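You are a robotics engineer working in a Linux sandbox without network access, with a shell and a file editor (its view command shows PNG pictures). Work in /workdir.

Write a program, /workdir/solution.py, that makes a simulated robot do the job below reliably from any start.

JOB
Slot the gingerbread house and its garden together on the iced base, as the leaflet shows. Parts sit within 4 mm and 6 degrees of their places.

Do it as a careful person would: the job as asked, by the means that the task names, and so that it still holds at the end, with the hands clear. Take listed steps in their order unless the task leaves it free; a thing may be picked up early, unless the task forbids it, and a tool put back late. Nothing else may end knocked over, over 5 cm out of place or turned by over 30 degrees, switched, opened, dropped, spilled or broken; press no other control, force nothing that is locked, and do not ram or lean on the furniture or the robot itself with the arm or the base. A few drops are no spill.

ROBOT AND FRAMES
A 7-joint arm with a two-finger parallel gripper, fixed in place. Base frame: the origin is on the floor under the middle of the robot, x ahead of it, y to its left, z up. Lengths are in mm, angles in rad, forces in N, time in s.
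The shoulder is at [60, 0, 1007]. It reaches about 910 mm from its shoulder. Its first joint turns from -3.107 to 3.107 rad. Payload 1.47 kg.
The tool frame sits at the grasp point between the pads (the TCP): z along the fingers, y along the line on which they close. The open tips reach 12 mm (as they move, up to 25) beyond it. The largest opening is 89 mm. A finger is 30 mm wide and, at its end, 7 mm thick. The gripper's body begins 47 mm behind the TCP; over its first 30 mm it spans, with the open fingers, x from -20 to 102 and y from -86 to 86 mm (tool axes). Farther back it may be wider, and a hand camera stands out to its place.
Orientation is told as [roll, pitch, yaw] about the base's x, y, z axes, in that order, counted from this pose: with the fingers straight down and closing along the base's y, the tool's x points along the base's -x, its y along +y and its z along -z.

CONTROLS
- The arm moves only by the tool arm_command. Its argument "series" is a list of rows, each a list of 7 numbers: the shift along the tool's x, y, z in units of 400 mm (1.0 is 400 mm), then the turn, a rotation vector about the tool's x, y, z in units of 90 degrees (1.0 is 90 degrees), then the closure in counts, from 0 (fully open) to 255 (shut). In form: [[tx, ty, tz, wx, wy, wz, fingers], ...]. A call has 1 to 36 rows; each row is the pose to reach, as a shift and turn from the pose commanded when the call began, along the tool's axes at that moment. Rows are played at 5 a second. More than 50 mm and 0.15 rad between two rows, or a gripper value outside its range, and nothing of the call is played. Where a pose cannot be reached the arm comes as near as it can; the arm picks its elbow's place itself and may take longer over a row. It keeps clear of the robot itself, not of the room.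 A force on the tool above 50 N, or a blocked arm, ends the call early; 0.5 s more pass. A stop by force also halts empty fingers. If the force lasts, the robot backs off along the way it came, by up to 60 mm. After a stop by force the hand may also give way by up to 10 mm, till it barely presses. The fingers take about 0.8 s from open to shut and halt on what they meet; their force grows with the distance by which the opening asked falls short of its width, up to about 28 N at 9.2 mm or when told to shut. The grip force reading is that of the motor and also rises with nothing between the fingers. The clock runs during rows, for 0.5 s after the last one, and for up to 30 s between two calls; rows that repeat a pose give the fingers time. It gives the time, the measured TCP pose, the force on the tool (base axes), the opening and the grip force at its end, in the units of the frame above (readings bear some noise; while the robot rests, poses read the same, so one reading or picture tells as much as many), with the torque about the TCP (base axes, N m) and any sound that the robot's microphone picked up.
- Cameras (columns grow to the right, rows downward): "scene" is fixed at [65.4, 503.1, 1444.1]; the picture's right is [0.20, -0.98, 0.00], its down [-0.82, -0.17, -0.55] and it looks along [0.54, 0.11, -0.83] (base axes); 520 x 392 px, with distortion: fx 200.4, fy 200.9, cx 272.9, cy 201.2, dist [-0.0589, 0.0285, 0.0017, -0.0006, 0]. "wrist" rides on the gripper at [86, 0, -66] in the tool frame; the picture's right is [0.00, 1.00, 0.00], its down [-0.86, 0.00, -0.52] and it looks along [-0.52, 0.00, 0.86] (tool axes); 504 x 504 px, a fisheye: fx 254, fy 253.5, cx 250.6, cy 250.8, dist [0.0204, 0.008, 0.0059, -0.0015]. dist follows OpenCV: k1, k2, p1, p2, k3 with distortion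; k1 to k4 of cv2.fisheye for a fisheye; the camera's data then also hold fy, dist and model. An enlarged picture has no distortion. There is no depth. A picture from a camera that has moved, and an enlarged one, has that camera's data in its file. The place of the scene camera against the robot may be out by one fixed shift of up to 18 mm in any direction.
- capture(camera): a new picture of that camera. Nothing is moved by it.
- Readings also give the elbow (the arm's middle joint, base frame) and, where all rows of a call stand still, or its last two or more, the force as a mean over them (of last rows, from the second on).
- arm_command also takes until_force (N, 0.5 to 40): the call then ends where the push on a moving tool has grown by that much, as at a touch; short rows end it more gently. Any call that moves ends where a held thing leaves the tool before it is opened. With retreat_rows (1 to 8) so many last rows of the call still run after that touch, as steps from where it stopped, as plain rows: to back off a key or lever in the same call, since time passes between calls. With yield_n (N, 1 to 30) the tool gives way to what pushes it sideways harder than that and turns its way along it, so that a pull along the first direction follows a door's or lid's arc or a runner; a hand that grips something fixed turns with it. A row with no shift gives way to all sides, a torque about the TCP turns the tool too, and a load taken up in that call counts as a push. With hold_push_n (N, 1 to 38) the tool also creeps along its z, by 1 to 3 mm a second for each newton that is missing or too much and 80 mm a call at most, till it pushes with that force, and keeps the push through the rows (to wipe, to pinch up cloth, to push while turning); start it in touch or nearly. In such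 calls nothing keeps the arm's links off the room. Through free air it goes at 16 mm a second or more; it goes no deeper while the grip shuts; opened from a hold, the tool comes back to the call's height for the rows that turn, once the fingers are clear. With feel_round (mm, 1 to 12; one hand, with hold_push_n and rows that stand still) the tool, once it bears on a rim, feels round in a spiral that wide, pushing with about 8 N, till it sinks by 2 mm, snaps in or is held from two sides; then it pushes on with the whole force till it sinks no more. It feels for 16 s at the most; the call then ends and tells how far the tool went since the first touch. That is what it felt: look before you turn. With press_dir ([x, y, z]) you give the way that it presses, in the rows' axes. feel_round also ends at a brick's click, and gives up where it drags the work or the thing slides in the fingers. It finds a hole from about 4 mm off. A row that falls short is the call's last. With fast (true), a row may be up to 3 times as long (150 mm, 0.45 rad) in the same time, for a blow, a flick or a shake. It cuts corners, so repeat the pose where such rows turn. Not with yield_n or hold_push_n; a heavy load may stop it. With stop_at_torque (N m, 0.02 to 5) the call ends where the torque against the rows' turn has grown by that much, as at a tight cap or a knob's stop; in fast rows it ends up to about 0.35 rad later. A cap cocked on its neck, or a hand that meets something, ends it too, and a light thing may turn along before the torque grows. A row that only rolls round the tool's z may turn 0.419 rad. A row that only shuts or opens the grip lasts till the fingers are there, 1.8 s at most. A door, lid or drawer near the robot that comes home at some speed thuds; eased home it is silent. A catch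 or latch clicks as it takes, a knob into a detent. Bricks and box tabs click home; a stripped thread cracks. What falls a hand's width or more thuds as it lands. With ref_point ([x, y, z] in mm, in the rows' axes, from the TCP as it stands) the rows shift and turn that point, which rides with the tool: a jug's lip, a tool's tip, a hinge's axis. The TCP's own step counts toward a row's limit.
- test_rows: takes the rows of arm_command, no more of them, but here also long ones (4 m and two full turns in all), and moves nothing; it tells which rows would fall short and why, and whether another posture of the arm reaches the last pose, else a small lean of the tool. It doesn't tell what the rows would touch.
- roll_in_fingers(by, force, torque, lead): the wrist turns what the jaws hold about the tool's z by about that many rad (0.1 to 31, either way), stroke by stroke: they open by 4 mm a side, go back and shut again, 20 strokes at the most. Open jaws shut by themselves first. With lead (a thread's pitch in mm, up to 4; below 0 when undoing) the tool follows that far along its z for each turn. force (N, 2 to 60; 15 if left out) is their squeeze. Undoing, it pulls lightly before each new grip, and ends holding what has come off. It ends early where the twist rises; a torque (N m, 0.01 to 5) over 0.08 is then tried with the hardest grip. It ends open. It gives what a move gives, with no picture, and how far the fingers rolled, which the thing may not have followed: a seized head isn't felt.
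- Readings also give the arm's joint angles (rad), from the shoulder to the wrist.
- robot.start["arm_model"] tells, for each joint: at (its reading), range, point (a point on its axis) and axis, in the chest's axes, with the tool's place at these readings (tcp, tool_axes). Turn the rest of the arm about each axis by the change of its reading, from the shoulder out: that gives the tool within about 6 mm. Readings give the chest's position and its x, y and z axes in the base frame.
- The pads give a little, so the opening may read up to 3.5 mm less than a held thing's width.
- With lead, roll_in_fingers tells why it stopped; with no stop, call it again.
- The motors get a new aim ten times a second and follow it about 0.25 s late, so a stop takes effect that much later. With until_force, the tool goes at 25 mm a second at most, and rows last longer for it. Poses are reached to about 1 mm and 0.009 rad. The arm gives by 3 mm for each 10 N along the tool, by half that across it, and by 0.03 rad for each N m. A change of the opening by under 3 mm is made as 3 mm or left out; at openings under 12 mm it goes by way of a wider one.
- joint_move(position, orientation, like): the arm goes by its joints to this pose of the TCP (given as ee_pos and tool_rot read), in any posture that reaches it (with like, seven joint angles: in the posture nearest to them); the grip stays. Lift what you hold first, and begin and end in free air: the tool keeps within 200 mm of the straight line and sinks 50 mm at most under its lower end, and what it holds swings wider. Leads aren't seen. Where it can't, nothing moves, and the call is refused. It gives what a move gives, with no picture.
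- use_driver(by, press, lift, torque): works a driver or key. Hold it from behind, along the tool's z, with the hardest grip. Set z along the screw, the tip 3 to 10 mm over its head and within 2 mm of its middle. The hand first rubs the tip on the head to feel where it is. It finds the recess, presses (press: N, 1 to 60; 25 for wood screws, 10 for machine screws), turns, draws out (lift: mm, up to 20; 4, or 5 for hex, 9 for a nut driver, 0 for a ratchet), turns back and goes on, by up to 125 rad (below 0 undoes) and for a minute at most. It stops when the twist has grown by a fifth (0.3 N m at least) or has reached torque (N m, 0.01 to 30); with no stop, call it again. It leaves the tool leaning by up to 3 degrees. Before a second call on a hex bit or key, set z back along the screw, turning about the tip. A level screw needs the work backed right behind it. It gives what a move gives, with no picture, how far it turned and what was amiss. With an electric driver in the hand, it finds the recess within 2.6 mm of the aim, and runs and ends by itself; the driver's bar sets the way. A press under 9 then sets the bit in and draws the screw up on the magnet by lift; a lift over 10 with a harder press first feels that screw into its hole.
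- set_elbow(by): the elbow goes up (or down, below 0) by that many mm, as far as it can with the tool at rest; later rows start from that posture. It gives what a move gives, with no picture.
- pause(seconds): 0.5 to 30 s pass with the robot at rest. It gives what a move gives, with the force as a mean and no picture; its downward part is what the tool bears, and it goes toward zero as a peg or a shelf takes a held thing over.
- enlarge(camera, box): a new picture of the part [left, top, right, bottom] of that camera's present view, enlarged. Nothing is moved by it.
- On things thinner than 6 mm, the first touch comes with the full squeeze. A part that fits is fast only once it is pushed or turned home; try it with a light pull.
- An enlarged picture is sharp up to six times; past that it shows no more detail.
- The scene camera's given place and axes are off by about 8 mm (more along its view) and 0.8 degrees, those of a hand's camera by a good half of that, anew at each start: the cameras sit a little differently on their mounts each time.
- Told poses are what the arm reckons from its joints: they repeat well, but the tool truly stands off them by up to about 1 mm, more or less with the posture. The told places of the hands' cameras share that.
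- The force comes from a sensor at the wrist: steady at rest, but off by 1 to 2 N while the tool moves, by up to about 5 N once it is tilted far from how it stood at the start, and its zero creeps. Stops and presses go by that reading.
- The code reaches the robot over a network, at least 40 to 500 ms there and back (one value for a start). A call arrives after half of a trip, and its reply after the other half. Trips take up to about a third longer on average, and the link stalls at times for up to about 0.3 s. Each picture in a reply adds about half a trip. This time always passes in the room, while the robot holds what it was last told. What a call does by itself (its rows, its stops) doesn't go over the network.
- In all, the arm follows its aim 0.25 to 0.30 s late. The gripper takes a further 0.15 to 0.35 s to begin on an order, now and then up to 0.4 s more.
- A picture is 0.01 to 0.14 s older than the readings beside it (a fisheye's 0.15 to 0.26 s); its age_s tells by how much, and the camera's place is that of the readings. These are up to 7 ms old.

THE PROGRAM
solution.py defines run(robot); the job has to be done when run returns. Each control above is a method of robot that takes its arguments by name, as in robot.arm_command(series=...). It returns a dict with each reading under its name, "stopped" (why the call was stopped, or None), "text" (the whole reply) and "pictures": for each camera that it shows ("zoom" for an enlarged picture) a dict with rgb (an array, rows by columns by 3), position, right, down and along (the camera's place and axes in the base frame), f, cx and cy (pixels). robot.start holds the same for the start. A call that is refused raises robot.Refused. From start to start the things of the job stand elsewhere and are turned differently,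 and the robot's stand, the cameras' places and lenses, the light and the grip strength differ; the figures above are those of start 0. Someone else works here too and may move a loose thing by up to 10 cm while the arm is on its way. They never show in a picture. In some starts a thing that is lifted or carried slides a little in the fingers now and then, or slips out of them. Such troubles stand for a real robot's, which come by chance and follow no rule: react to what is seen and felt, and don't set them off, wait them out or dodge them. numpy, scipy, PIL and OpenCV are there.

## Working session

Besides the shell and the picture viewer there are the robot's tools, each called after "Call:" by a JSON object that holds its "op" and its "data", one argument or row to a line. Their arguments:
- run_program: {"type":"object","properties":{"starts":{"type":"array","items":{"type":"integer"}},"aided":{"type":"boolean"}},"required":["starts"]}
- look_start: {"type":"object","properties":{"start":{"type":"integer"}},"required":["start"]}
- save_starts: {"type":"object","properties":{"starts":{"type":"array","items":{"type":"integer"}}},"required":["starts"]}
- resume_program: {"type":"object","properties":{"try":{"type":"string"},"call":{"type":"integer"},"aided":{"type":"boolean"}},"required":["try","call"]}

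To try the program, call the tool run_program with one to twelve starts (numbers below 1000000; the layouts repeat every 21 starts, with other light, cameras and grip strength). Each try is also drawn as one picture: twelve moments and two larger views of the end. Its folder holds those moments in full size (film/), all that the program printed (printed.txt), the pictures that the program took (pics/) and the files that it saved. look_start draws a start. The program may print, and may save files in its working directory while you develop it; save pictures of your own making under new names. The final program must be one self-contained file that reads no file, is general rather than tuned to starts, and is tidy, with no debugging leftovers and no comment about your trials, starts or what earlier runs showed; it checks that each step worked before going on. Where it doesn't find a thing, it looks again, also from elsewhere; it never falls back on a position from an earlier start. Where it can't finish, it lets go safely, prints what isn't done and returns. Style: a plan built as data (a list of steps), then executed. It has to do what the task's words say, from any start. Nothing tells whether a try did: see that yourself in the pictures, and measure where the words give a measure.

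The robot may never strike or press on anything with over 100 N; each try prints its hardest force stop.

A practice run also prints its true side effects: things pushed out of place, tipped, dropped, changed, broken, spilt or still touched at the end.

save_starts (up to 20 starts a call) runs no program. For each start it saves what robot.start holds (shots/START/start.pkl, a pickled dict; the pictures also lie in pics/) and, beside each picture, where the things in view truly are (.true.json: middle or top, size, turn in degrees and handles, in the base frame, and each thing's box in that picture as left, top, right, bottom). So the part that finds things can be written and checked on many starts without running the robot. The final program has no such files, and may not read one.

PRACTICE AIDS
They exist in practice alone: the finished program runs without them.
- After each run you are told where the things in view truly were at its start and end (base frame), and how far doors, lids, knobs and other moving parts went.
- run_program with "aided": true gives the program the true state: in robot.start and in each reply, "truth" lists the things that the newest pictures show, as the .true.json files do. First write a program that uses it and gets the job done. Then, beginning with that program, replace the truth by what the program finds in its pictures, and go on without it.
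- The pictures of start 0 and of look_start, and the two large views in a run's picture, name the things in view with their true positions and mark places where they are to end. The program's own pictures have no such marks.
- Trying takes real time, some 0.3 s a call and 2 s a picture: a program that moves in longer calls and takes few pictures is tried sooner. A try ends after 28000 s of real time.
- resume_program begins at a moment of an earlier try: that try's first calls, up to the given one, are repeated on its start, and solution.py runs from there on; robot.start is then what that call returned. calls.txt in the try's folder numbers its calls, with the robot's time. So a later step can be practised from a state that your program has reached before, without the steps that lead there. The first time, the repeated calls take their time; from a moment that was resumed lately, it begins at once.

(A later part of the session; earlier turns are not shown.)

```bash
cd /workdir; cat src/75_insert.py
```

```text
# ---------------------------------------------------------------------------------------------
# Setting a part in by sight and touch
# ---------------------------------------------------------------------------------------------

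class Guess:
    """The odds of where an opening truly is, counted from where it is seen to be."""

    CELL = 0.1
    GRID = np.stack(np.meshgrid(*[np.arange(-50, 51) * CELL] * 2, indexing="ij"), -1)

    def __init__(self, window, across, doubt):
        """The sight is surer across the pads than along them."""
        self.window = window
        distance = np.hypot(self.GRID @ across / 0.7, self.GRID @ (across[1], -across[0]) / 1.1) / doubt
        self.odds, self.hints = (1 + distance ** 2 / 4) ** -3, 1.0

    def best(self):
        size = 2 * np.round(self.window / self.CELL) + 1
        chance = uniform_filter(self.odds * (0.15 + self.hints), size, mode="constant")
        chance = gaussian_filter(chance, 0.3 / self.CELL, mode="constant")
        return self.GRID[np.unravel_index(chance.argmax(), chance.shape)]

    def rule_out(self, offset, widening, far_end, force):
        """Takes in that the part met something at the offset.

        far_end holds the log odds that its +x end did. A force that is well aslant points to the opening.
        """
        miss, push = offset - self.GRID, np.linalg.norm(force[:2])
        along, across = np.moveaxis(expit((self.window + widening - np.abs(miss)) / 0.15), -1, 0)
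        self.odds *= 0.05 + 0.5 * (1 - across) + across * (1 - along) * expit(far_end * np.sign(miss[..., 0]))
        self.odds /= self.odds.sum()
        trust = ramp(push, 0.5, 1.5) * ramp(push / max(force[2], 1), 0.25, 0.42)
        self.hints *= np.minimum(1, 2 * expit(-2 * trust * (miss @ unit(force[:2]))))


class Insertion:
    """Brings the held part over a place, lines it up by sight and lowers it by touch.

    Levels are heights over the place. The last rim that the part has to pass is sharp, so there it
    goes down step by step: at rest the wrist feels a touch too light to turn the part in the fingers.
    By then the part has sunk by about the give.
    """

    TOUCH, PRESS, STEP, GIVE = 1.3, 3.0, 1.2, 0.9

    def __init__(self, scene, part):
        self.scene, self.arm, self.part, self.hold = scene, scene.mover.arm, part, part.parent
        self.place, self.doubt = self.hold.place, 1 if self.hold.origin.parent else 1.5
        self.rim = DEPTH if self.place.interlocks else self.place.entry

    def over(self, level, offset=(0, 0)):
        """The tool's pose that has the part at that level and offset."""
        return self.place.goal(offset, level) @ inverse(self.part.pose) @ self.arm.pose

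    def error(self):
        return between(self.place.pose, self.part.pose @ inverse(self.place.stance))

    def level(self):
        return self.error()[2]

    def check_grip(self):
        if not self.arm.holds(self.hold.width):
            raise Trouble(f"the {self.part.name} slipped out")

    def look(self, wary=False):
        """Measures the part and the base. Tells whether the part seems to have slid in the fingers."""
        self.check_grip()
        before = self.hold.local
        if not self.scene.measure_held(self.part, self.place, wary):
            raise Trouble("the base isn't where it was")
        slip = between(before, self.hold.local)
        return abs(slip[2]) > 2.5 or abs(slip[4]) > 3 * DEG

    def line_up(self, level, offset):
        for _ in range(3):
            if np.linalg.norm(self.error()[3:]) > 0.3 * DEG:
                self.arm.settle(self.over(level, offset), self.place.pose[:3, 2])

    def lower(self, level, offset, step):
        way = [self.over(self.level() - 1, offset), self.over(level, offset)]
        return self.arm.follow(way, step=step, until_force=self.PRESS)

    def lift(self, level):
        self.arm.follow([shift(*(level - self.level()) * self.place.pose[:3, 2]) @ self.arm.pose], step=2.5)

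    def load(self, rest):
        """The force and the torque on the tool since it read so, in the place's axes."""
        return (self.arm.wrench - rest) @ self.place.pose[:3, :3]

    def feel_down(self, top, bottom, offset):
        """Steps down till the part bears on something. Tells whether it does."""
        rest = self.arm.wrench
        return any(not self.arm.send([self.over(level, offset)] * 3) or self.load(rest)[0, 2] > self.TOUCH
                   for level in np.arange(top, bottom, -self.STEP))

    def probe(self, offset):
        """Lowers the part at the offset till it meets something. Returns the load then."""
        rest = self.arm.wrench
        if self.level() > self.rim + 9:
            if self.place.interlocks and self.level() > self.place.entry:
                self.line_up(self.place.entry + 5, offset)
            if not self.lower(self.rim + 5, offset, 1.8):
                return self.load(rest)
            self.look()
        self.line_up(self.rim + 4.5, offset)
        rest = self.arm.wrench
        if not self.feel_down(self.rim + 2 * self.STEP, self.rim - 4, offset):
            self.lower(-2.5, offset, 0.9)
        return self.load(rest)

    def sound(self, top):
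        """Touches the base beside the opening, till sight and touch agree on how far the part reaches down.

        Tells whether they differed.
        """
        beside = (0, 8)
        for attempt in range(3):
            self.lift(top)
            self.arm.follow([self.over(top, beside)], step=2.5, swing=0.03)
            self.feel_down(top - self.STEP, self.rim - 12, beside)
            self.check_grip()
            early, top = self.level() - self.rim + self.GIVE, self.rim + 8
            if abs(early) < 2:
                self.lift(self.rim + 4.5)
                return attempt > 0
            self.hold.let_out(early)
            self.lift(top)
            self.look(wary=True)
        return True

    def far_end(self, force, torque):
        """The log odds that the foot of the part was met at its +x end, and not at the other."""
        points, goal = carry(self.place.stance, self.part.shape.points), self.place.pose
        half = points[points[:, 2] < 1, 0].max() * (self.rim == DEPTH)
        x, _, z = carry(inverse(goal), self.arm.pose[:3, 3]) - self.error()[:3]
        spot_x = x + (-z * force[0] - torque[1]) / max(force[2], self.TOUCH)
        return np.clip(2 * half * spot_x / 30 ** 2, -2.5, 2.5)

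    def first_guess(self):
        return Guess(self.place.window, unit(self.hold.pose[:3, 1] @ self.place.pose[:3, :2]), self.doubt)

    def may_let_go(self, attempt):
        """Tells whether the part is in, or at least so far between its fellows that it can't fall.

        With each touch it may creep up in the fingers, so later it has to go deeper.
        """
        early = self.level() - self.rim
        if self.place.interlocks and attempt > 4:
            return early < 3
        return early < (14 if not self.rim else -4.8 if attempt < 3 else -7.2)

    def lean(self):
        """Tips the part as its weight would, so that it doesn't roll round when it is let go."""
        T, kind = self.part.pose, self.part.kind
        if kind.lean:
            self.arm.send([T @ kind.settles @ inverse(T) @ self.arm.aim] * 3)

    def run(self):
        """Tells whether the part went in."""
        entry, in_slot = self.place.entry, self.place.entry == DEPTH
        self.scene.mover.travel(self.over(entry + 18))
        if self.place.parent is None:
            self.lower(0.8, (0, 0), 1.2)
            return True
        if self.look(wary=True) and in_slot:
            self.sound(self.rim + 14)
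        elif apart(self.arm.pose, self.over(entry + 14))[0] > 6:
            self.arm.follow([self.over(entry + 16)], step=4)
        guess = self.first_guess()
        for attempt in range(8 if self.hold.lay_level or self.place.interlocks else 28):
            force, torque = self.probe(guess.best())
            self.check_grip()
            if self.may_let_go(attempt):
                self.lean()
                return True
            early = self.level() - self.rim + self.GIVE
            guess.rule_out(self.error()[:2], 1.2 * (early > 15), self.far_end(force, torque), force)
            if self.place.interlocks and 2.5 < early < 14:
                self.hold.let_out(early)
                guess = self.first_guess()
            elif in_slot and (abs(early) > 2 or attempt % 5 == 1) and self.sound(self.level() + DEPTH + 3):
                guess = self.first_guess()
            self.lift(max(self.level(), self.rim) + 4.5)
            if self.look(wary=attempt % 2 or self.hold.felt) and in_slot:
                self.sound(self.rim + 9)
        return False
```

```bash
cd /workdir; cat src/80_build.py
```

```text
# ---------------------------------------------------------------------------------------------
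# Doing the steps
# ---------------------------------------------------------------------------------------------

class Builder:
    """Carries out the plan.

    The arm goes on for about the overrun before a drop is felt.
    """

    ROUNDS, OVERRUN = 16, 70.0

    def __init__(self, robot):
        self.arm = Arm(robot)
        self.kinematics = self.arm.kinematics
        self.mover = Mover(self.arm, [])
        self.scene = Scene(Eyes(robot, self.arm), self.mover)
        self.planner, self.base = Planner(self.scene), self.scene.base

    def prepare(self):
        self.arm.fingers(gap_for(THICK))
        views = self.scene.survey()
        for part in self.scene.parts:
            if part.step.board is None:
                self.scene.find(part, views)
        with suppress(Trouble):
            self.draw_rack_near()

    def draw_rack_near(self):
        """Pulls the rack round a little by one of its parts, if its far parts are hard to reach."""
        rack, kinematics = self.scene.boards["rack"], self.kinematics
        load = self.scene.load(rack)
        others = [body for body in self.scene.bodies if body not in load and body is not self.scene.table]
        far = [part for part in load[1:] if part.kind in (WALLS, GABLES)]
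        middle = shift(*RACK.centre)

        def moved(x, y, degrees):
            return rack.pose @ middle @ spot(x, y, 0, degrees * DEG) @ inverse(middle)

        def effort(x, y, degrees):
            total = 3 * any((x, y, degrees)) + np.hypot(x, y) / 30 + abs(degrees) / 15
            for part in far:
                grips, widths, costs, _ = grips_of(part.kind)
                usual = (grips[:, 2, 2] < -0.7) & (widths == THICK)
                poses = moved(x, y, degrees) @ part.local @ grips[usual]
                total += np.min(costs[usual] + 2 * leaning(poses) + 2 * kinematics.strain(shift(z=25) @ poses))
            return total

        shifts = [(0, 0)] + [tuple(point) for radius in (20, 38) for point in circle(radius, 0, 0, 7, np.pi, 2 * np.pi)]
        moves = sorted(((*point, degrees) for point in shifts for degrees in range(-21, 22, 7)),
                       key=lambda move: effort(*move))
        for move in moves[:moves.index((0, 0, 0))]:
            way = steps_through([rack.pose, moved(*move)], 8, 0.05)
            if clearance(RACK, way, others, 7).min() >= min(6, clearance(RACK, rack.pose, others, 7)[0] - 1):
                return self.drag(rack, way[-1])

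    def drag(self, board, goal):
        """Slides a board over the table by a part that stands in it."""
        for handle in [part for part in self.scene.load(board)[1:] if part.kind is FENCES]:
            transfer = self.planner.best(handle, [Place(handle.pose, board, 0)])
            if transfer:
                grip = self.grasp(handle, transfer).grip
                way = steps_through([board.pose, goal], 2, 0.01)
                self.arm.follow([T @ handle.local @ grip for T in way], step=3, swing=0.02, until_force=25)
                board.local = self.arm.pose @ inverse(handle.local @ grip)
                self.let_go(transfer.width)
                return self.scene.find_board(board, self.scene.measure_board)

    def approach(self, part, grip, opening):
        """Looks at the part on the way to it, and brings the fingers to it."""
        arm = self.arm
        arm.fingers(opening)
        for back, closely in ((2.5 * STANDOFF, False), (STANDOFF, True)):
            T = part.pose @ grip @ shift(z=-back)
            if self.kinematics.postures(T)[1][0] > 8 or self.mover.room(T)[0] < 3:
                T = part.pose @ grip @ shift(z=-STANDOFF)
            try:
                self.mover.travel(T)
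            except Trouble:
                part.vain_grips.append(part.pose @ grip)
                raise
            if not self.scene.measure(part, closely):
                raise Trouble(f"the {part.name} isn't where it was")
        T, gently = part.pose @ grip, 0 if part.parent else 7
        if arm.follow([T @ shift(z=4 - STANDOFF), T @ shift(z=-gently)], step=4.5, until_force=4.5) and gently:
            arm.follow([T], step=1.2, until_force=3)
        if apart(arm.pose, T)[0] > (4 if gently else 2.5):
            part.vain_grips.append(T)
            self.back_off()
            raise Trouble(f"the fingers met something at the {part.name}")

    def slide(self, part, slide):
        """Pushes a part over the ground, or draws it along under the fingertips, and finds it again."""
        arm = self.arm
        self.approach(part, slide.grip, slide.opening)
        before, start, end = part.middle, arm.pose, shift(*slide.move) @ arm.aim
        if slide.presses:
            way = steps_through([arm.aim, end], 2.5, 0.03)
            for rows in [[arm.aim] * 8] + [way[k:k + 14] for k in range(0, len(way), 14)]:
                height = shift(z=arm.aim[2, 3] - rows[0][2, 3])
                went = arm.send([height @ T for T in rows], hold_push_n=5, press_dir=(-Z @ arm.aim[:3, :3]).tolist())
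                if not went or arm.pose[2, 3] < start[2, 3] - 4:
                    break
        else:
            arm.follow([end], step=3, until_force=4)
        part.put(shift(*(arm.pose - start)[:2, 3]) @ part.pose)
        arm.follow([shift(*unit(slide.move) * (0 if slide.presses else -4)) @ arm.aim])
        self.back_off()
        self.search(part)
        part.vain_slides = part.vain_slides + [slide] if np.linalg.norm(part.middle - before) < 7 else []

    def grasp(self, part, transfer):
        """Closes the fingers on the part. Returns the transfer as gripped."""
        arm = self.arm
        self.approach(part, transfer.grip, gap_for(transfer.width))
        lean = np.arctan2(*part.pose[2, 1:3])
        if part.parent and transfer.width < 10 and part.pose[2, 2] > 0.9 and DEG < abs(lean) < 12 * DEG:
            part.local = part.local @ shift(z=5) @ turn(X, -lean) @ shift(z=-5)
            arm.follow([part.pose @ transfer.grip], step=3, swing=0.04, until_force=4.5)
        off = between(part.pose @ transfer.grip, arm.pose) * (1, 0, 1, 0, 1, 0)
        arm.pinch(transfer.width, part.kind.squeeze + 4 * ramp(transfer.width, 20, 60))
        if not arm.holds(transfer.width):
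            part.vain_grips.append(arm.pose)
            self.let_go(transfer.width)
            raise Trouble(f"the fingers missed the {part.name}")
        return transfer._replace(grip=transfer.grip @ twist(off))

    def back_off(self):
        self.arm.follow([self.arm.aim @ shift(z=-STANDOFF)], step=10)

    def let_go(self, width):
        self.arm.fingers(gap_for(width))
        self.back_off()

    def is_at_home(self, part):
        """Tells whether the part is in its place, however well or badly."""
        return part.parent is self.base and apart(part.home(self.base), part.pose)[0] < 30

    def is_covered(self, part):
        """Tells whether a part of a later step is in place over this one."""
        later = [other for other in self.scene.parts[self.scene.parts.index(part) + 1:] if self.is_at_home(other)]
        lifted = [shift(z=height) @ part.home(self.base) for height in (10, 20)]
        return self.is_at_home(part) and clearance(part.shape, lifted, later, 1).min() < -1

    def mates(self, part):
        """The parts of earlier steps with which this one interlocks."""
        earlier = self.scene.parts[:self.scene.parts.index(part)] if part.step.entry > 2 * DEPTH else []
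        return [other for other in earlier if clearance(part.shape, part.home(self.base), [other], 2)[0] < 2]

    def way_up(self):
        """The move that frees a loose part once it is held: straight up, or aslant from under something."""
        def rubbing(way):
            poses = [shift(*way * distance) @ self.arm.aim for distance in range(4, 37, 4)]
            return ramp(-self.mover.room(poses, 2), -1, 2).sum() - way[2] + self.kinematics.strain(poses[-1]) / 10

        return 30 * min([Z] + [unit((x, y, z)) for z in (6, 2, 0.8, 0.2) for x, y in circle(1, count=8)], key=rubbing)

    def pick(self, part, transfer):
        """Takes the part up."""
        arm = self.arm
        depth = part.step.entry if self.is_at_home(part) else DEPTH if part.parent is self.base else STOCK_DEPTH
        transfer = self.grasp(part, transfer)
        origin = Place(part.pose, part.parent, depth, (2, 0.5))
        Hold(arm, part, transfer, origin)
        if not arm.follow([shift(*((depth + 9) * Z if origin.parent else self.way_up())) @ arm.aim], step=4):
            raise Trouble(f"the {part.name} didn't come up")

    def sits(self, part):
        """Tells whether the part is in its place. At first it has to be well within the tolerance."""
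        there = part in self.scene.bodies and not part.rides_on(self.arm.tool)
        return there and part.error(self.base) < (0.75 if part.puts < 3 else 0.95)

    def put(self, part):
        """Sets the held part where it is to go. One that won't go in may be taken back."""
        hold = part.parent
        while not Insertion(self.scene, part).run():
            if not (hold.lay_level or hold.place.interlocks) or hold.place is hold.origin:
                raise Trouble(f"the {part.name} won't go in")
            hold.place = hold.origin if hold.origin.parent and not hold.lay_level else Place(hold.origin.pose, None, 0)
        if hold.place.parent:
            part.set_at(hold.place)
        else:
            part.put(part.pose)
        self.release(part, hold.width)

    def release(self, part, width):
        """Lets go of a part that has been set, and looks at it."""
        part.puts += self.sits(part)
        self.let_go(width)
        if not self.scene.examine(part, from_here=True):
            raise Trouble(f"the {part.name} isn't where it was put")
        if self.is_at_home(part) and not self.sits(part):
            self.scene.examine(part)

    def may_roll(self, part):
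        """Tells whether the part is one that leans in its hole, and stands there. In time it may roll round."""
        return part.kind.lean and np.all(apart(part.home(self.base), part.pose) < np.array([3, 25 * DEG]))

    def square(self, part):
        """Pinches a part where it stands in its hole, so that it faces as it should."""
        arm, place = self.arm, self.planner.own_places(part)[0]
        top = part.shape.points[part.shape.points[:, 2] > 0.75 * part.shape.high[2]].mean(0)
        aside = shift(y=carry(inverse(place.pose) @ part.pose, top)[1])
        transfer = self.planner.best_from(Place(place.pose @ aside, self.base, 0), part, [place])
        if not transfer:
            raise Trouble(f"no grip suits the {part.name}")
        self.approach(part, inverse(part.pose) @ part.home(self.base) @ aside @ transfer.grip,
                      gap_for(transfer.width) + 3)
        arm.settle(part.home(self.base) @ transfer.grip, Z)
        arm.pinch(transfer.width, part.kind.squeeze)
        part.set_at(place)
        self.release(part, transfer.width)

    def stands(self, part):
        """Tells whether the part stands in a board about as it should, wherever that board is now."""
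        if part.parent:
            self.scene.find_board(part.parent, self.scene.measure_board)
            self.scene.know(part)
            if self.scene.examine(part):
                return True
        self.scene.forget(part)
        return False

    def recover(self, part):
        """Finds out how things stand after a trouble."""
        arm, scene = self.arm, self.scene
        if part.rides_on(arm.tool):
            hold = part.parent
            if arm.holds(hold.width):
                return scene.find_board(self.base, scene.measure_board)
            part.put(part.pose)
            scene.forget(part)
            self.let_go(hold.width)
            back, on = ((place.goal() - part.pose)[:3, 3] * (1, 1, 0) for place in (hold.origin, hold.place))
            way_back = np.linalg.norm(back)
            fell = shift(*unit(back) * min(way_back, self.OVERRUN)) @ part.pose
            for place, close in ((hold.place, np.linalg.norm(on) < 15), (hold.origin, way_back < 2 * self.OVERRUN)):
                part.put(place.goal(), place.parent)
                if close and self.stands(part):
                    return
            part.put(fell)
        elif part in scene.bodies:
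            self.stands(part)

    def inspect(self, part):
        """Looks at a part once more. What differs from before has to be seen twice."""
        sat = self.sits(part)
        if not self.is_covered(part) and not (self.scene.examine(part) and self.sits(part) == sat):
            if not self.scene.examine(part):
                self.scene.forget(part)

    def search(self, part):
        """Finds a lost part, and checks the things that it may have struck."""
        if not self.scene.find(part):
            part.rounds += self.ROUNDS // 2
            return
        for board in self.scene.boards.values():
            if clearance(part.shape, part.pose, [board], 120)[0] < 120:
                for other in self.scene.misfits(board):
                    self.inspect(other)

    def advance(self, part):
        """Does the next thing that brings the part nearer to its place."""
        try:
            if part not in self.scene.bodies:
                self.search(part)
            elif part.rides_on(self.arm.tool):
                self.put(part)
            elif self.may_roll(part):
                self.square(part)
            elif transfer := self.planner.onward(part) or self.planner.aside(part):
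                self.pick(part, transfer)
                self.put(part)
            elif slide := self.planner.slide(part):
                self.slide(part, slide)
            else:
                raise Trouble(f"no grip suits the {part.name}")
        except Trouble:
            with suppress(Trouble):
                self.recover(part)
        if self.sits(part):
            part.put(part.home(self.base) if part.error(self.base) < 0.5 else part.pose, self.base)
        elif not part.rides_on(self.arm.tool):
            for mate in self.mates(part):
                self.inspect(mate)

    def is_left_so(self, part):
        """Tells whether the part was set in its place and, though it seems a little off, can't be bettered."""
        return part.puts > 0 and self.is_at_home(part) and (part.rounds >= self.ROUNDS or self.is_covered(part))

    def work_off(self):
        """Works on the first step that isn't done, till all are."""
        while undone := [part for part in self.scene.parts if not (self.sits(part) or self.is_left_so(part))]:
            part = max(undone, key=lambda part: part.rides_on(self.arm.tool))
            part.rounds += 1
            if part.rounds > self.ROUNDS:
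                raise Trouble(f"the {part.name} can't be put in its place")
            self.advance(part)

    def build(self):
        self.prepare()
        self.work_off()
        for part in self.scene.parts:
            self.inspect(part)
        self.work_off()
        for part in filter(self.may_roll, self.scene.parts):
            self.advance(part)
        self.work_off()

    def withdraw(self):
        """Sets down what the hand may still hold, and takes the hand clear."""
        arm, scene = self.arm, self.scene
        for part in [part for part in scene.parts if part.rides_on(arm.tool)]:
            hold = part.parent
            with suppress(Trouble):
                self.mover.travel(shift(z=hold.origin.entry + 15) @ hold.origin.pose @ inverse(part.pose) @ arm.pose)
            arm.follow([shift(z=scene.table.position[2] - arm.pose[2, 3]) @ arm.aim], step=4, until_force=3)
            part.put(part.pose)
            self.let_go(hold.width)
        with suppress(Trouble):
            self.mover.overview(bearing(self.kinematics.outward(self.base.position)), 0)


def run(robot):
    builder = Builder(robot)
    try:
        builder.build()
    except (Trouble, robot.Refused) as trouble:
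        print(f"Stopped: {trouble}.")
    left = [part.name for part in builder.scene.parts if not builder.sits(part)]
    with suppress(robot.Refused):
        builder.withdraw()
    print(f"Not in place: {', '.join(left)}." if left else "The house and its garden are built.")
```

```bash
cd /workdir; cat src/60_plan.py
```

```text
# ---------------------------------------------------------------------------------------------
# The plan
# ---------------------------------------------------------------------------------------------

# A pinch: the point between the pads, the line on which they close, the width, and what it costs.
# One that skims takes a part that lies flat, with the pads' corners just over the ground.
# A makeshift one holds well enough to shift a part, but not to set it in.
# The pads stay by the spare height over where the part gets wider.
Pinch = namedtuple("Pinch", "point axis width cost skims makeshift spare", defaults=(0, False, False, 0))
Step = namedtuple("Step", "kind label place entry board stock")

AS_IS = (np.eye(4),)
EITHER_WAY = (np.eye(4), turn(Z, np.pi))
ON_A_FACE = (UPRIGHT, UPRIGHT.T)
ON_AN_END = (turn(Y, np.pi / 2), turn(Y, -np.pi / 2))
ROLLED = tuple(turn(X, 98 * DEG) @ turn(Z, angle * DEG) for angle in range(0, 360, 15))
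FIRMLY = 8.0
TOLERANCE = np.array([4, 6 * DEG])


def flips(group, point):
    """The turns of a symmetry group about a point."""
    return np.array([shift(*point) @ pose(R) @ shift(*-point) for R in Rotation.create_group(group).as_matrix()])


def rocked(axis, degrees):
    """A part's move as it tips in its slot."""
    return shift(z=DEPTH / 2) @ turn(axis, degrees * DEG) @ shift(z=-DEPTH / 2)


IN_SLOT_UPSETS = (rocked(X, 11), rocked(X, -11), shift(z=DEPTH), rocked(Y, 7), rocked(Y, -7))
ON_RIDGE_UPSETS = tuple(shift(y=side * y) for y in range(9, 46, 9) for side in (1, -1))


class Kind:
    """What is alike in the parts of one kind.

    rests: how it may be turned where it lies on level ground
    stances: how it may be turned where it is stood in a spare slot, to be gripped anew
    squeeze: how far past its width the fingers are told to close, for gingerbread dents
    window: by how much it may miss its place, along its x and y, and still go in
    slack, wobble: how far it can shift, and turn about its axes, where it stands in stock
    sway: by how many degrees it may be tilted when it hasn't gone in right
    lean: by how many degrees its own weight tips it to its +x, till the hole stops it
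    lookalikes: the moves after which it looks much as before
    upsets: the moves by which a knock may leave it in its place, but not as it should be
    """

    def __init__(self, shape, symmetries, pinches, rests=ON_A_FACE, stances=(), squeeze=4.6, window=(0.8, 0.5),
                 slack=2, wobble=(4, 0.05, 2), sway=4, lean=0, lookalikes=None, upsets=IN_SLOT_UPSETS):
        self.shape, self.symmetries, self.pinches = shape, symmetries, pinches
        self.rests, self.stances, self.squeeze, self.window = rests, stances, squeeze, window
        self.lean, self.settles, self.upsets = lean, rocked(Y, lean), upsets
        self.lookalikes = flips("D2", shape.centre) if lookalikes is None else lookalikes
        self.play, self.misfit = freedom((slack, slack, 0.05), wobble), freedom(2, (sway, sway, 4))


class Place(Frame):
    """Where a part is set, along z. The stance is its pose there.

    entry: how far over the place it first meets what takes it, or 0 where it is just set down
    """

    def __init__(self, T, board, entry, window=(2, 2), stance=np.eye(4)):
        self.put(T, board)
        self.entry, self.window, self.stance = entry, np.array(window), stance
        self.interlocks = entry > 2 * DEPTH

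    def goal(self, offset=(0, 0), level=0.0):
        return self.pose @ shift(*offset, level) @ self.stance


class Part(Body):
    """A part of the kit, with the step that puts it in its place."""

    def __init__(self, step, local, parent=None):
        super().__init__(step.label, step.kind.shape, local, parent)
        self.kind, self.step, self.puts, self.rounds = step.kind, step, 0, 0
        self.vain_grips, self.vain_slides, self.dead_ends = [], [], []

    @property
    def middle(self):
        return carry(self.pose, self.shape.centre)

    def as_seen(self, points):
        """The fingers squash what they hold."""
        if not isinstance(self.parent, Hold):
            return points
        return carry(inverse(self.local), carry(self.local, points) * (1, self.parent.squash, 1))

    def set_at(self, place):
        self.put(place.goal() @ self.kind.settles if place.parent else place.goal(), place.parent)

    def was_stuck_at(self, place):
        """Tells whether the part has stood so before, with no grip that would take it on."""
        return any(np.all(apart(place.goal() @ T, end) < np.array([15, 15 * DEG]))
                   for T, end in product(self.kind.symmetries, self.dead_ends))

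    def home(self, base):
        """Its pose in its place, turned the way that is nearest to how it is."""
        place = base.pose @ self.step.place @ self.kind.settles
        return min((place @ T for T in self.kind.symmetries), key=lambda T: apart(T, self.pose)[1])

    def error(self, base):
        """How far the part is from its place, or turned from it, as a share of the tolerance."""
        middle = shift(*self.shape.centre)
        return np.max(apart(self.home(base) @ middle, self.pose @ middle) / TOLERANCE)

    def level_side(self):
        """The way that is up if the part is all but level, as it may lie on the ground; else None."""
        up = max((self.pose[:3, :3] @ rest[2, :3] for rest in self.kind.rests), key=lambda up: up[2])
        return up if up[2] > np.cos(4 * DEG) else None


class Hold(Frame):
    """Where a part is pinched: y across the pads, and z towards what is up at the part's goal."""

    def __init__(self, arm, part, transfer, origin):
        up = unit((transfer.place.goal() @ transfer.grip)[2, :3] * (1, 0, 1))
        tip = fingertip(transfer.width)
        pads = np.array(list(product(range(-15, 16), [transfer.width / 2], tip - np.arange(20))))
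        gaps = part.shape.distance(carry(transfer.grip, pads), 20)
        super().__init__(pose(np.c_[np.cross(Y, up), Y, up], pads[gaps < gaps.min() + 1].mean(0) * (1, 0, 1)), arm.tool)
        self.squash = 1 - np.clip(transfer.width - arm.opening, 0, 1.2) / transfer.width
        self.first, self.width, self.origin, self.place = self.local, transfer.width, origin, transfer.place
        self.flat = transfer.width < THICK + 3 and abs(transfer.grip[1, 1]) > 0.9
        self.lay_level, self.measured, self.felt = part.level_side() is not None, False, False
        self.skims = self.lay_level and part.kind.rests is ON_A_FACE
        part.local, part.parent = inverse(transfer.grip @ self.local), self

    def play(self, slid):
        """How far the part may be off in the fingers.

        The pads keep a flat one parallel. It may have been taken off centre, and later a touch may turn it.
        """
        if not self.flat:
            return freedom((0.4 if self.skims else 1.5, 0.4, 0.02), 1.5 if self.measured else 0.7)
        if slid:
            return freedom((2, 0.4, 0.5 if self.felt else 4), (0.15, 2, 0.15))
        along, deep, turned = (0.1, 0.1, 1.5) if self.measured else (1.5, 0.5, 0.2)
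        return freedom((along, 0.4, deep), (0.15, turned, 0.15))

    def likeliest(self):
        return self.first @ twist(between(self.first, self.local) * (self.flat, 0, 1, 0, self.flat, 0))

    def let_out(self, depth):
        """Takes in that the part reaches that much farther down than it seemed to."""
        self.local, self.felt = self.first @ shift(z=between(self.first, self.local)[2] - depth), True


def by_faces(shape, width=THICK, pitch=5):
    """Pinches across the faces of a flat part."""
    points = np.array(list(product(np.arange(-60, 61, pitch), [0], np.arange(2, 108, 3))), float)
    return [Pinch(point, Y, width) for point in points[shape.distance(points, 9) < 8]]


def by_edges(width, xs, zs, degrees=0):
    """Pinches across the edges of a flat part, on a line that slopes down to its +x by that angle."""
    return [Pinch(np.array([x, 0.0, z]), turn(Y, degrees * DEG)[:3, 0], width, 3, True) for x, z in product(xs, zs)]


def round_about(height, width, angles=range(0, 180, 15), spare=0):
    """Pinches across the z axis of a round part."""
    return [Pinch(Z * height, turn(Z, angle * DEG)[:3, 0], width, spare=spare) for angle in angles]


def makeshift(pinches):
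    return [pinch._replace(cost=3, makeshift=True) for pinch in pinches]


TREE_TIPS = by_edges(54, [0], [12]) + by_edges(45.4, [0], [31]) + by_edges(34.8, [0], [49])
FENCE_EDGES = by_edges(70, [0], (15, 26)) + by_edges(36.4, (-28, 0, 28), [18.2], 90)
GABLE_TABS = makeshift(by_edges(TAB, [39.1], [83.4], 40) + by_edges(TAB, [-39.1], [83.4], -40))

WALLS = Kind(WALL, EITHER_WAY, by_faces(WALL) + by_edges(62, (-50, -25, 0, 25, 50), [31], 90), stances=ON_AN_END)
DOORS = Kind(DOOR, EITHER_WAY, by_faces(DOOR) + by_edges(30, [0], (15, 25, 31)), stances=AS_IS, squeeze=FIRMLY)
GABLES = Kind(GABLE, EITHER_WAY, by_faces(GABLE) + GABLE_TABS)
SNOWMEN = Kind(SNOWMAN, AS_IS, round_about(38, 23, range(-30, 31, 15), 3) + round_about(16.5, 30)
               + makeshift([Pinch(28.5 * Z, Z, 57)]), AS_IS + ROLLED, squeeze=FIRMLY, window=(0.65, 0.65), wobble=0.3)
ROOFS = Kind(ROOF, EITHER_WAY, round_about(13, 18, [0]) + makeshift(round_about(13, 18, range(15, 180, 15))), AS_IS,
             squeeze=5.3, window=(2, 0.8), wobble=(0.05, 0.05, 4), lookalikes=flips("D2", THICK / 2 * Z))
CHIMNEYS = Kind(CHIMNEY, EITHER_WAY, round_about(30, 31.2, [0]) + round_about(30, 27.2, [90]),
                AS_IS + ON_A_FACE + ON_AN_END + (turn(X, np.pi),), squeeze=4, window=(2, 2), wobble=(0.05, 0.05, 4),
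                sway=0.3, lookalikes=flips("O", CHIMNEY.centre), upsets=ON_RIDGE_UPSETS)
DARK_TREES = Kind(DARK_TREE, EITHER_WAY, by_faces(DARK_TREE) + TREE_TIPS, stances=AS_IS)
LIGHT_TREES = Kind(LIGHT_TREE, EITHER_WAY, by_faces(LIGHT_TREE) + TREE_TIPS, stances=AS_IS)
CANES = Kind(CANE, AS_IS, by_faces(CANE, 8) + by_edges(8, [0], (24, 28, 32, 35, 38)), squeeze=FIRMLY,
             window=(0.45, 0.45), slack=0.5, wobble=(1.5, 0.5, 10), lean=5.5,
             lookalikes=np.concatenate([shift(z=z) @ flips("D12", 26 * Z) for z in (-8, 0, 8)]))
FENCES = Kind(FENCE, EITHER_WAY, by_faces(FENCE) + FENCE_EDGES, stances=ON_AN_END)


def in_slot(x, y, degrees=0):
    return spot(x, y, -DEPTH, degrees * DEG)


def in_stock(x, y):
    return shift(x, y, -STOCK_DEPTH)


def in_hole(x, y):
    return in_stock(x, y) @ turn(Y, 2 * DEG)


def on_slope(side):
    return shift(35.8 * side, 40, 69.8) @ turn(Y, SLOPE * side)


# The leaflet's steps. Places are in the base's frame, the entry is how far over its place a part
# first meets what takes it, and the stock is where the kit holds the part.
PLAN = [
    Step(WALLS, "left side wall", in_slot(-45, 40, 90), DEPTH, "rack", in_stock(66, -60)),
    Step(WALLS, "right side wall", in_slot(45, 40, 90), DEPTH, "rack", in_stock(-66, -60)),
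    Step(DOORS, "door", in_slot(0, -12), DEPTH, "rack", in_stock(0, -235)),
    Step(GABLES, "back gable", in_slot(0, 80), 62, "rack", in_stock(66, 0)),
    Step(GABLES, "front gable", in_slot(0, 0), 62, "rack", in_stock(-66, 0)),
    Step(SNOWMEN, "snowman", in_slot(-112, 70), DEPTH, None, None),
    Step(ROOFS, "left roof panel", on_slope(-1), 11, "tray", shift(-64)),
    Step(ROOFS, "right roof panel", on_slope(1), 11, "tray", shift(64)),
    Step(CHIMNEYS, "chimney", shift(0, 40, 96.9), 0, "tray", shift(0, -177)),
    Step(DARK_TREES, "left dark tree half", in_slot(-102, -35), DEPTH, "rack", in_stock(-34, -120)),
    Step(DARK_TREES, "right dark tree half", in_slot(102, -35), DEPTH, "rack", in_stock(-100, -120)),
    Step(LIGHT_TREES, "left light tree half", in_slot(-102, -35, 90), 66, "rack", in_stock(34, -120)),
    Step(LIGHT_TREES, "right light tree half", in_slot(102, -35, 90), 66, "rack", in_stock(100, -120)),
    Step(CANES, "left candy cane", in_slot(-34, -58, 180), DEPTH, "tray", in_hole(-95.7, -113)),
    Step(CANES, "right candy cane", in_slot(34, -58), DEPTH, "tray", in_hole(-35.7, -113)),
    Step(FENCES, "left fence", in_slot(-78, -94), DEPTH, "rack", in_stock(66, -180)),
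    Step(FENCES, "right fence", in_slot(78, -94), DEPTH, "rack", in_stock(-66, -180)),
]


def propped(x, angle):
    """The foot and the stance of a flat part that leans, at that slope, on the front end of a side wall."""
    return shift(x, -16 - (53 * np.cos(angle) + 3.5) / np.sin(angle)), turn(X, angle - np.pi / 2) @ shift(y=-THICK / 2)


SPARE_SLOTS = [step.place for step in PLAN if step.kind is FENCES]
PROPS = [propped(x, degrees * DEG) for degrees in (55, 45, 65, 38) for x in (45, -45)]
```

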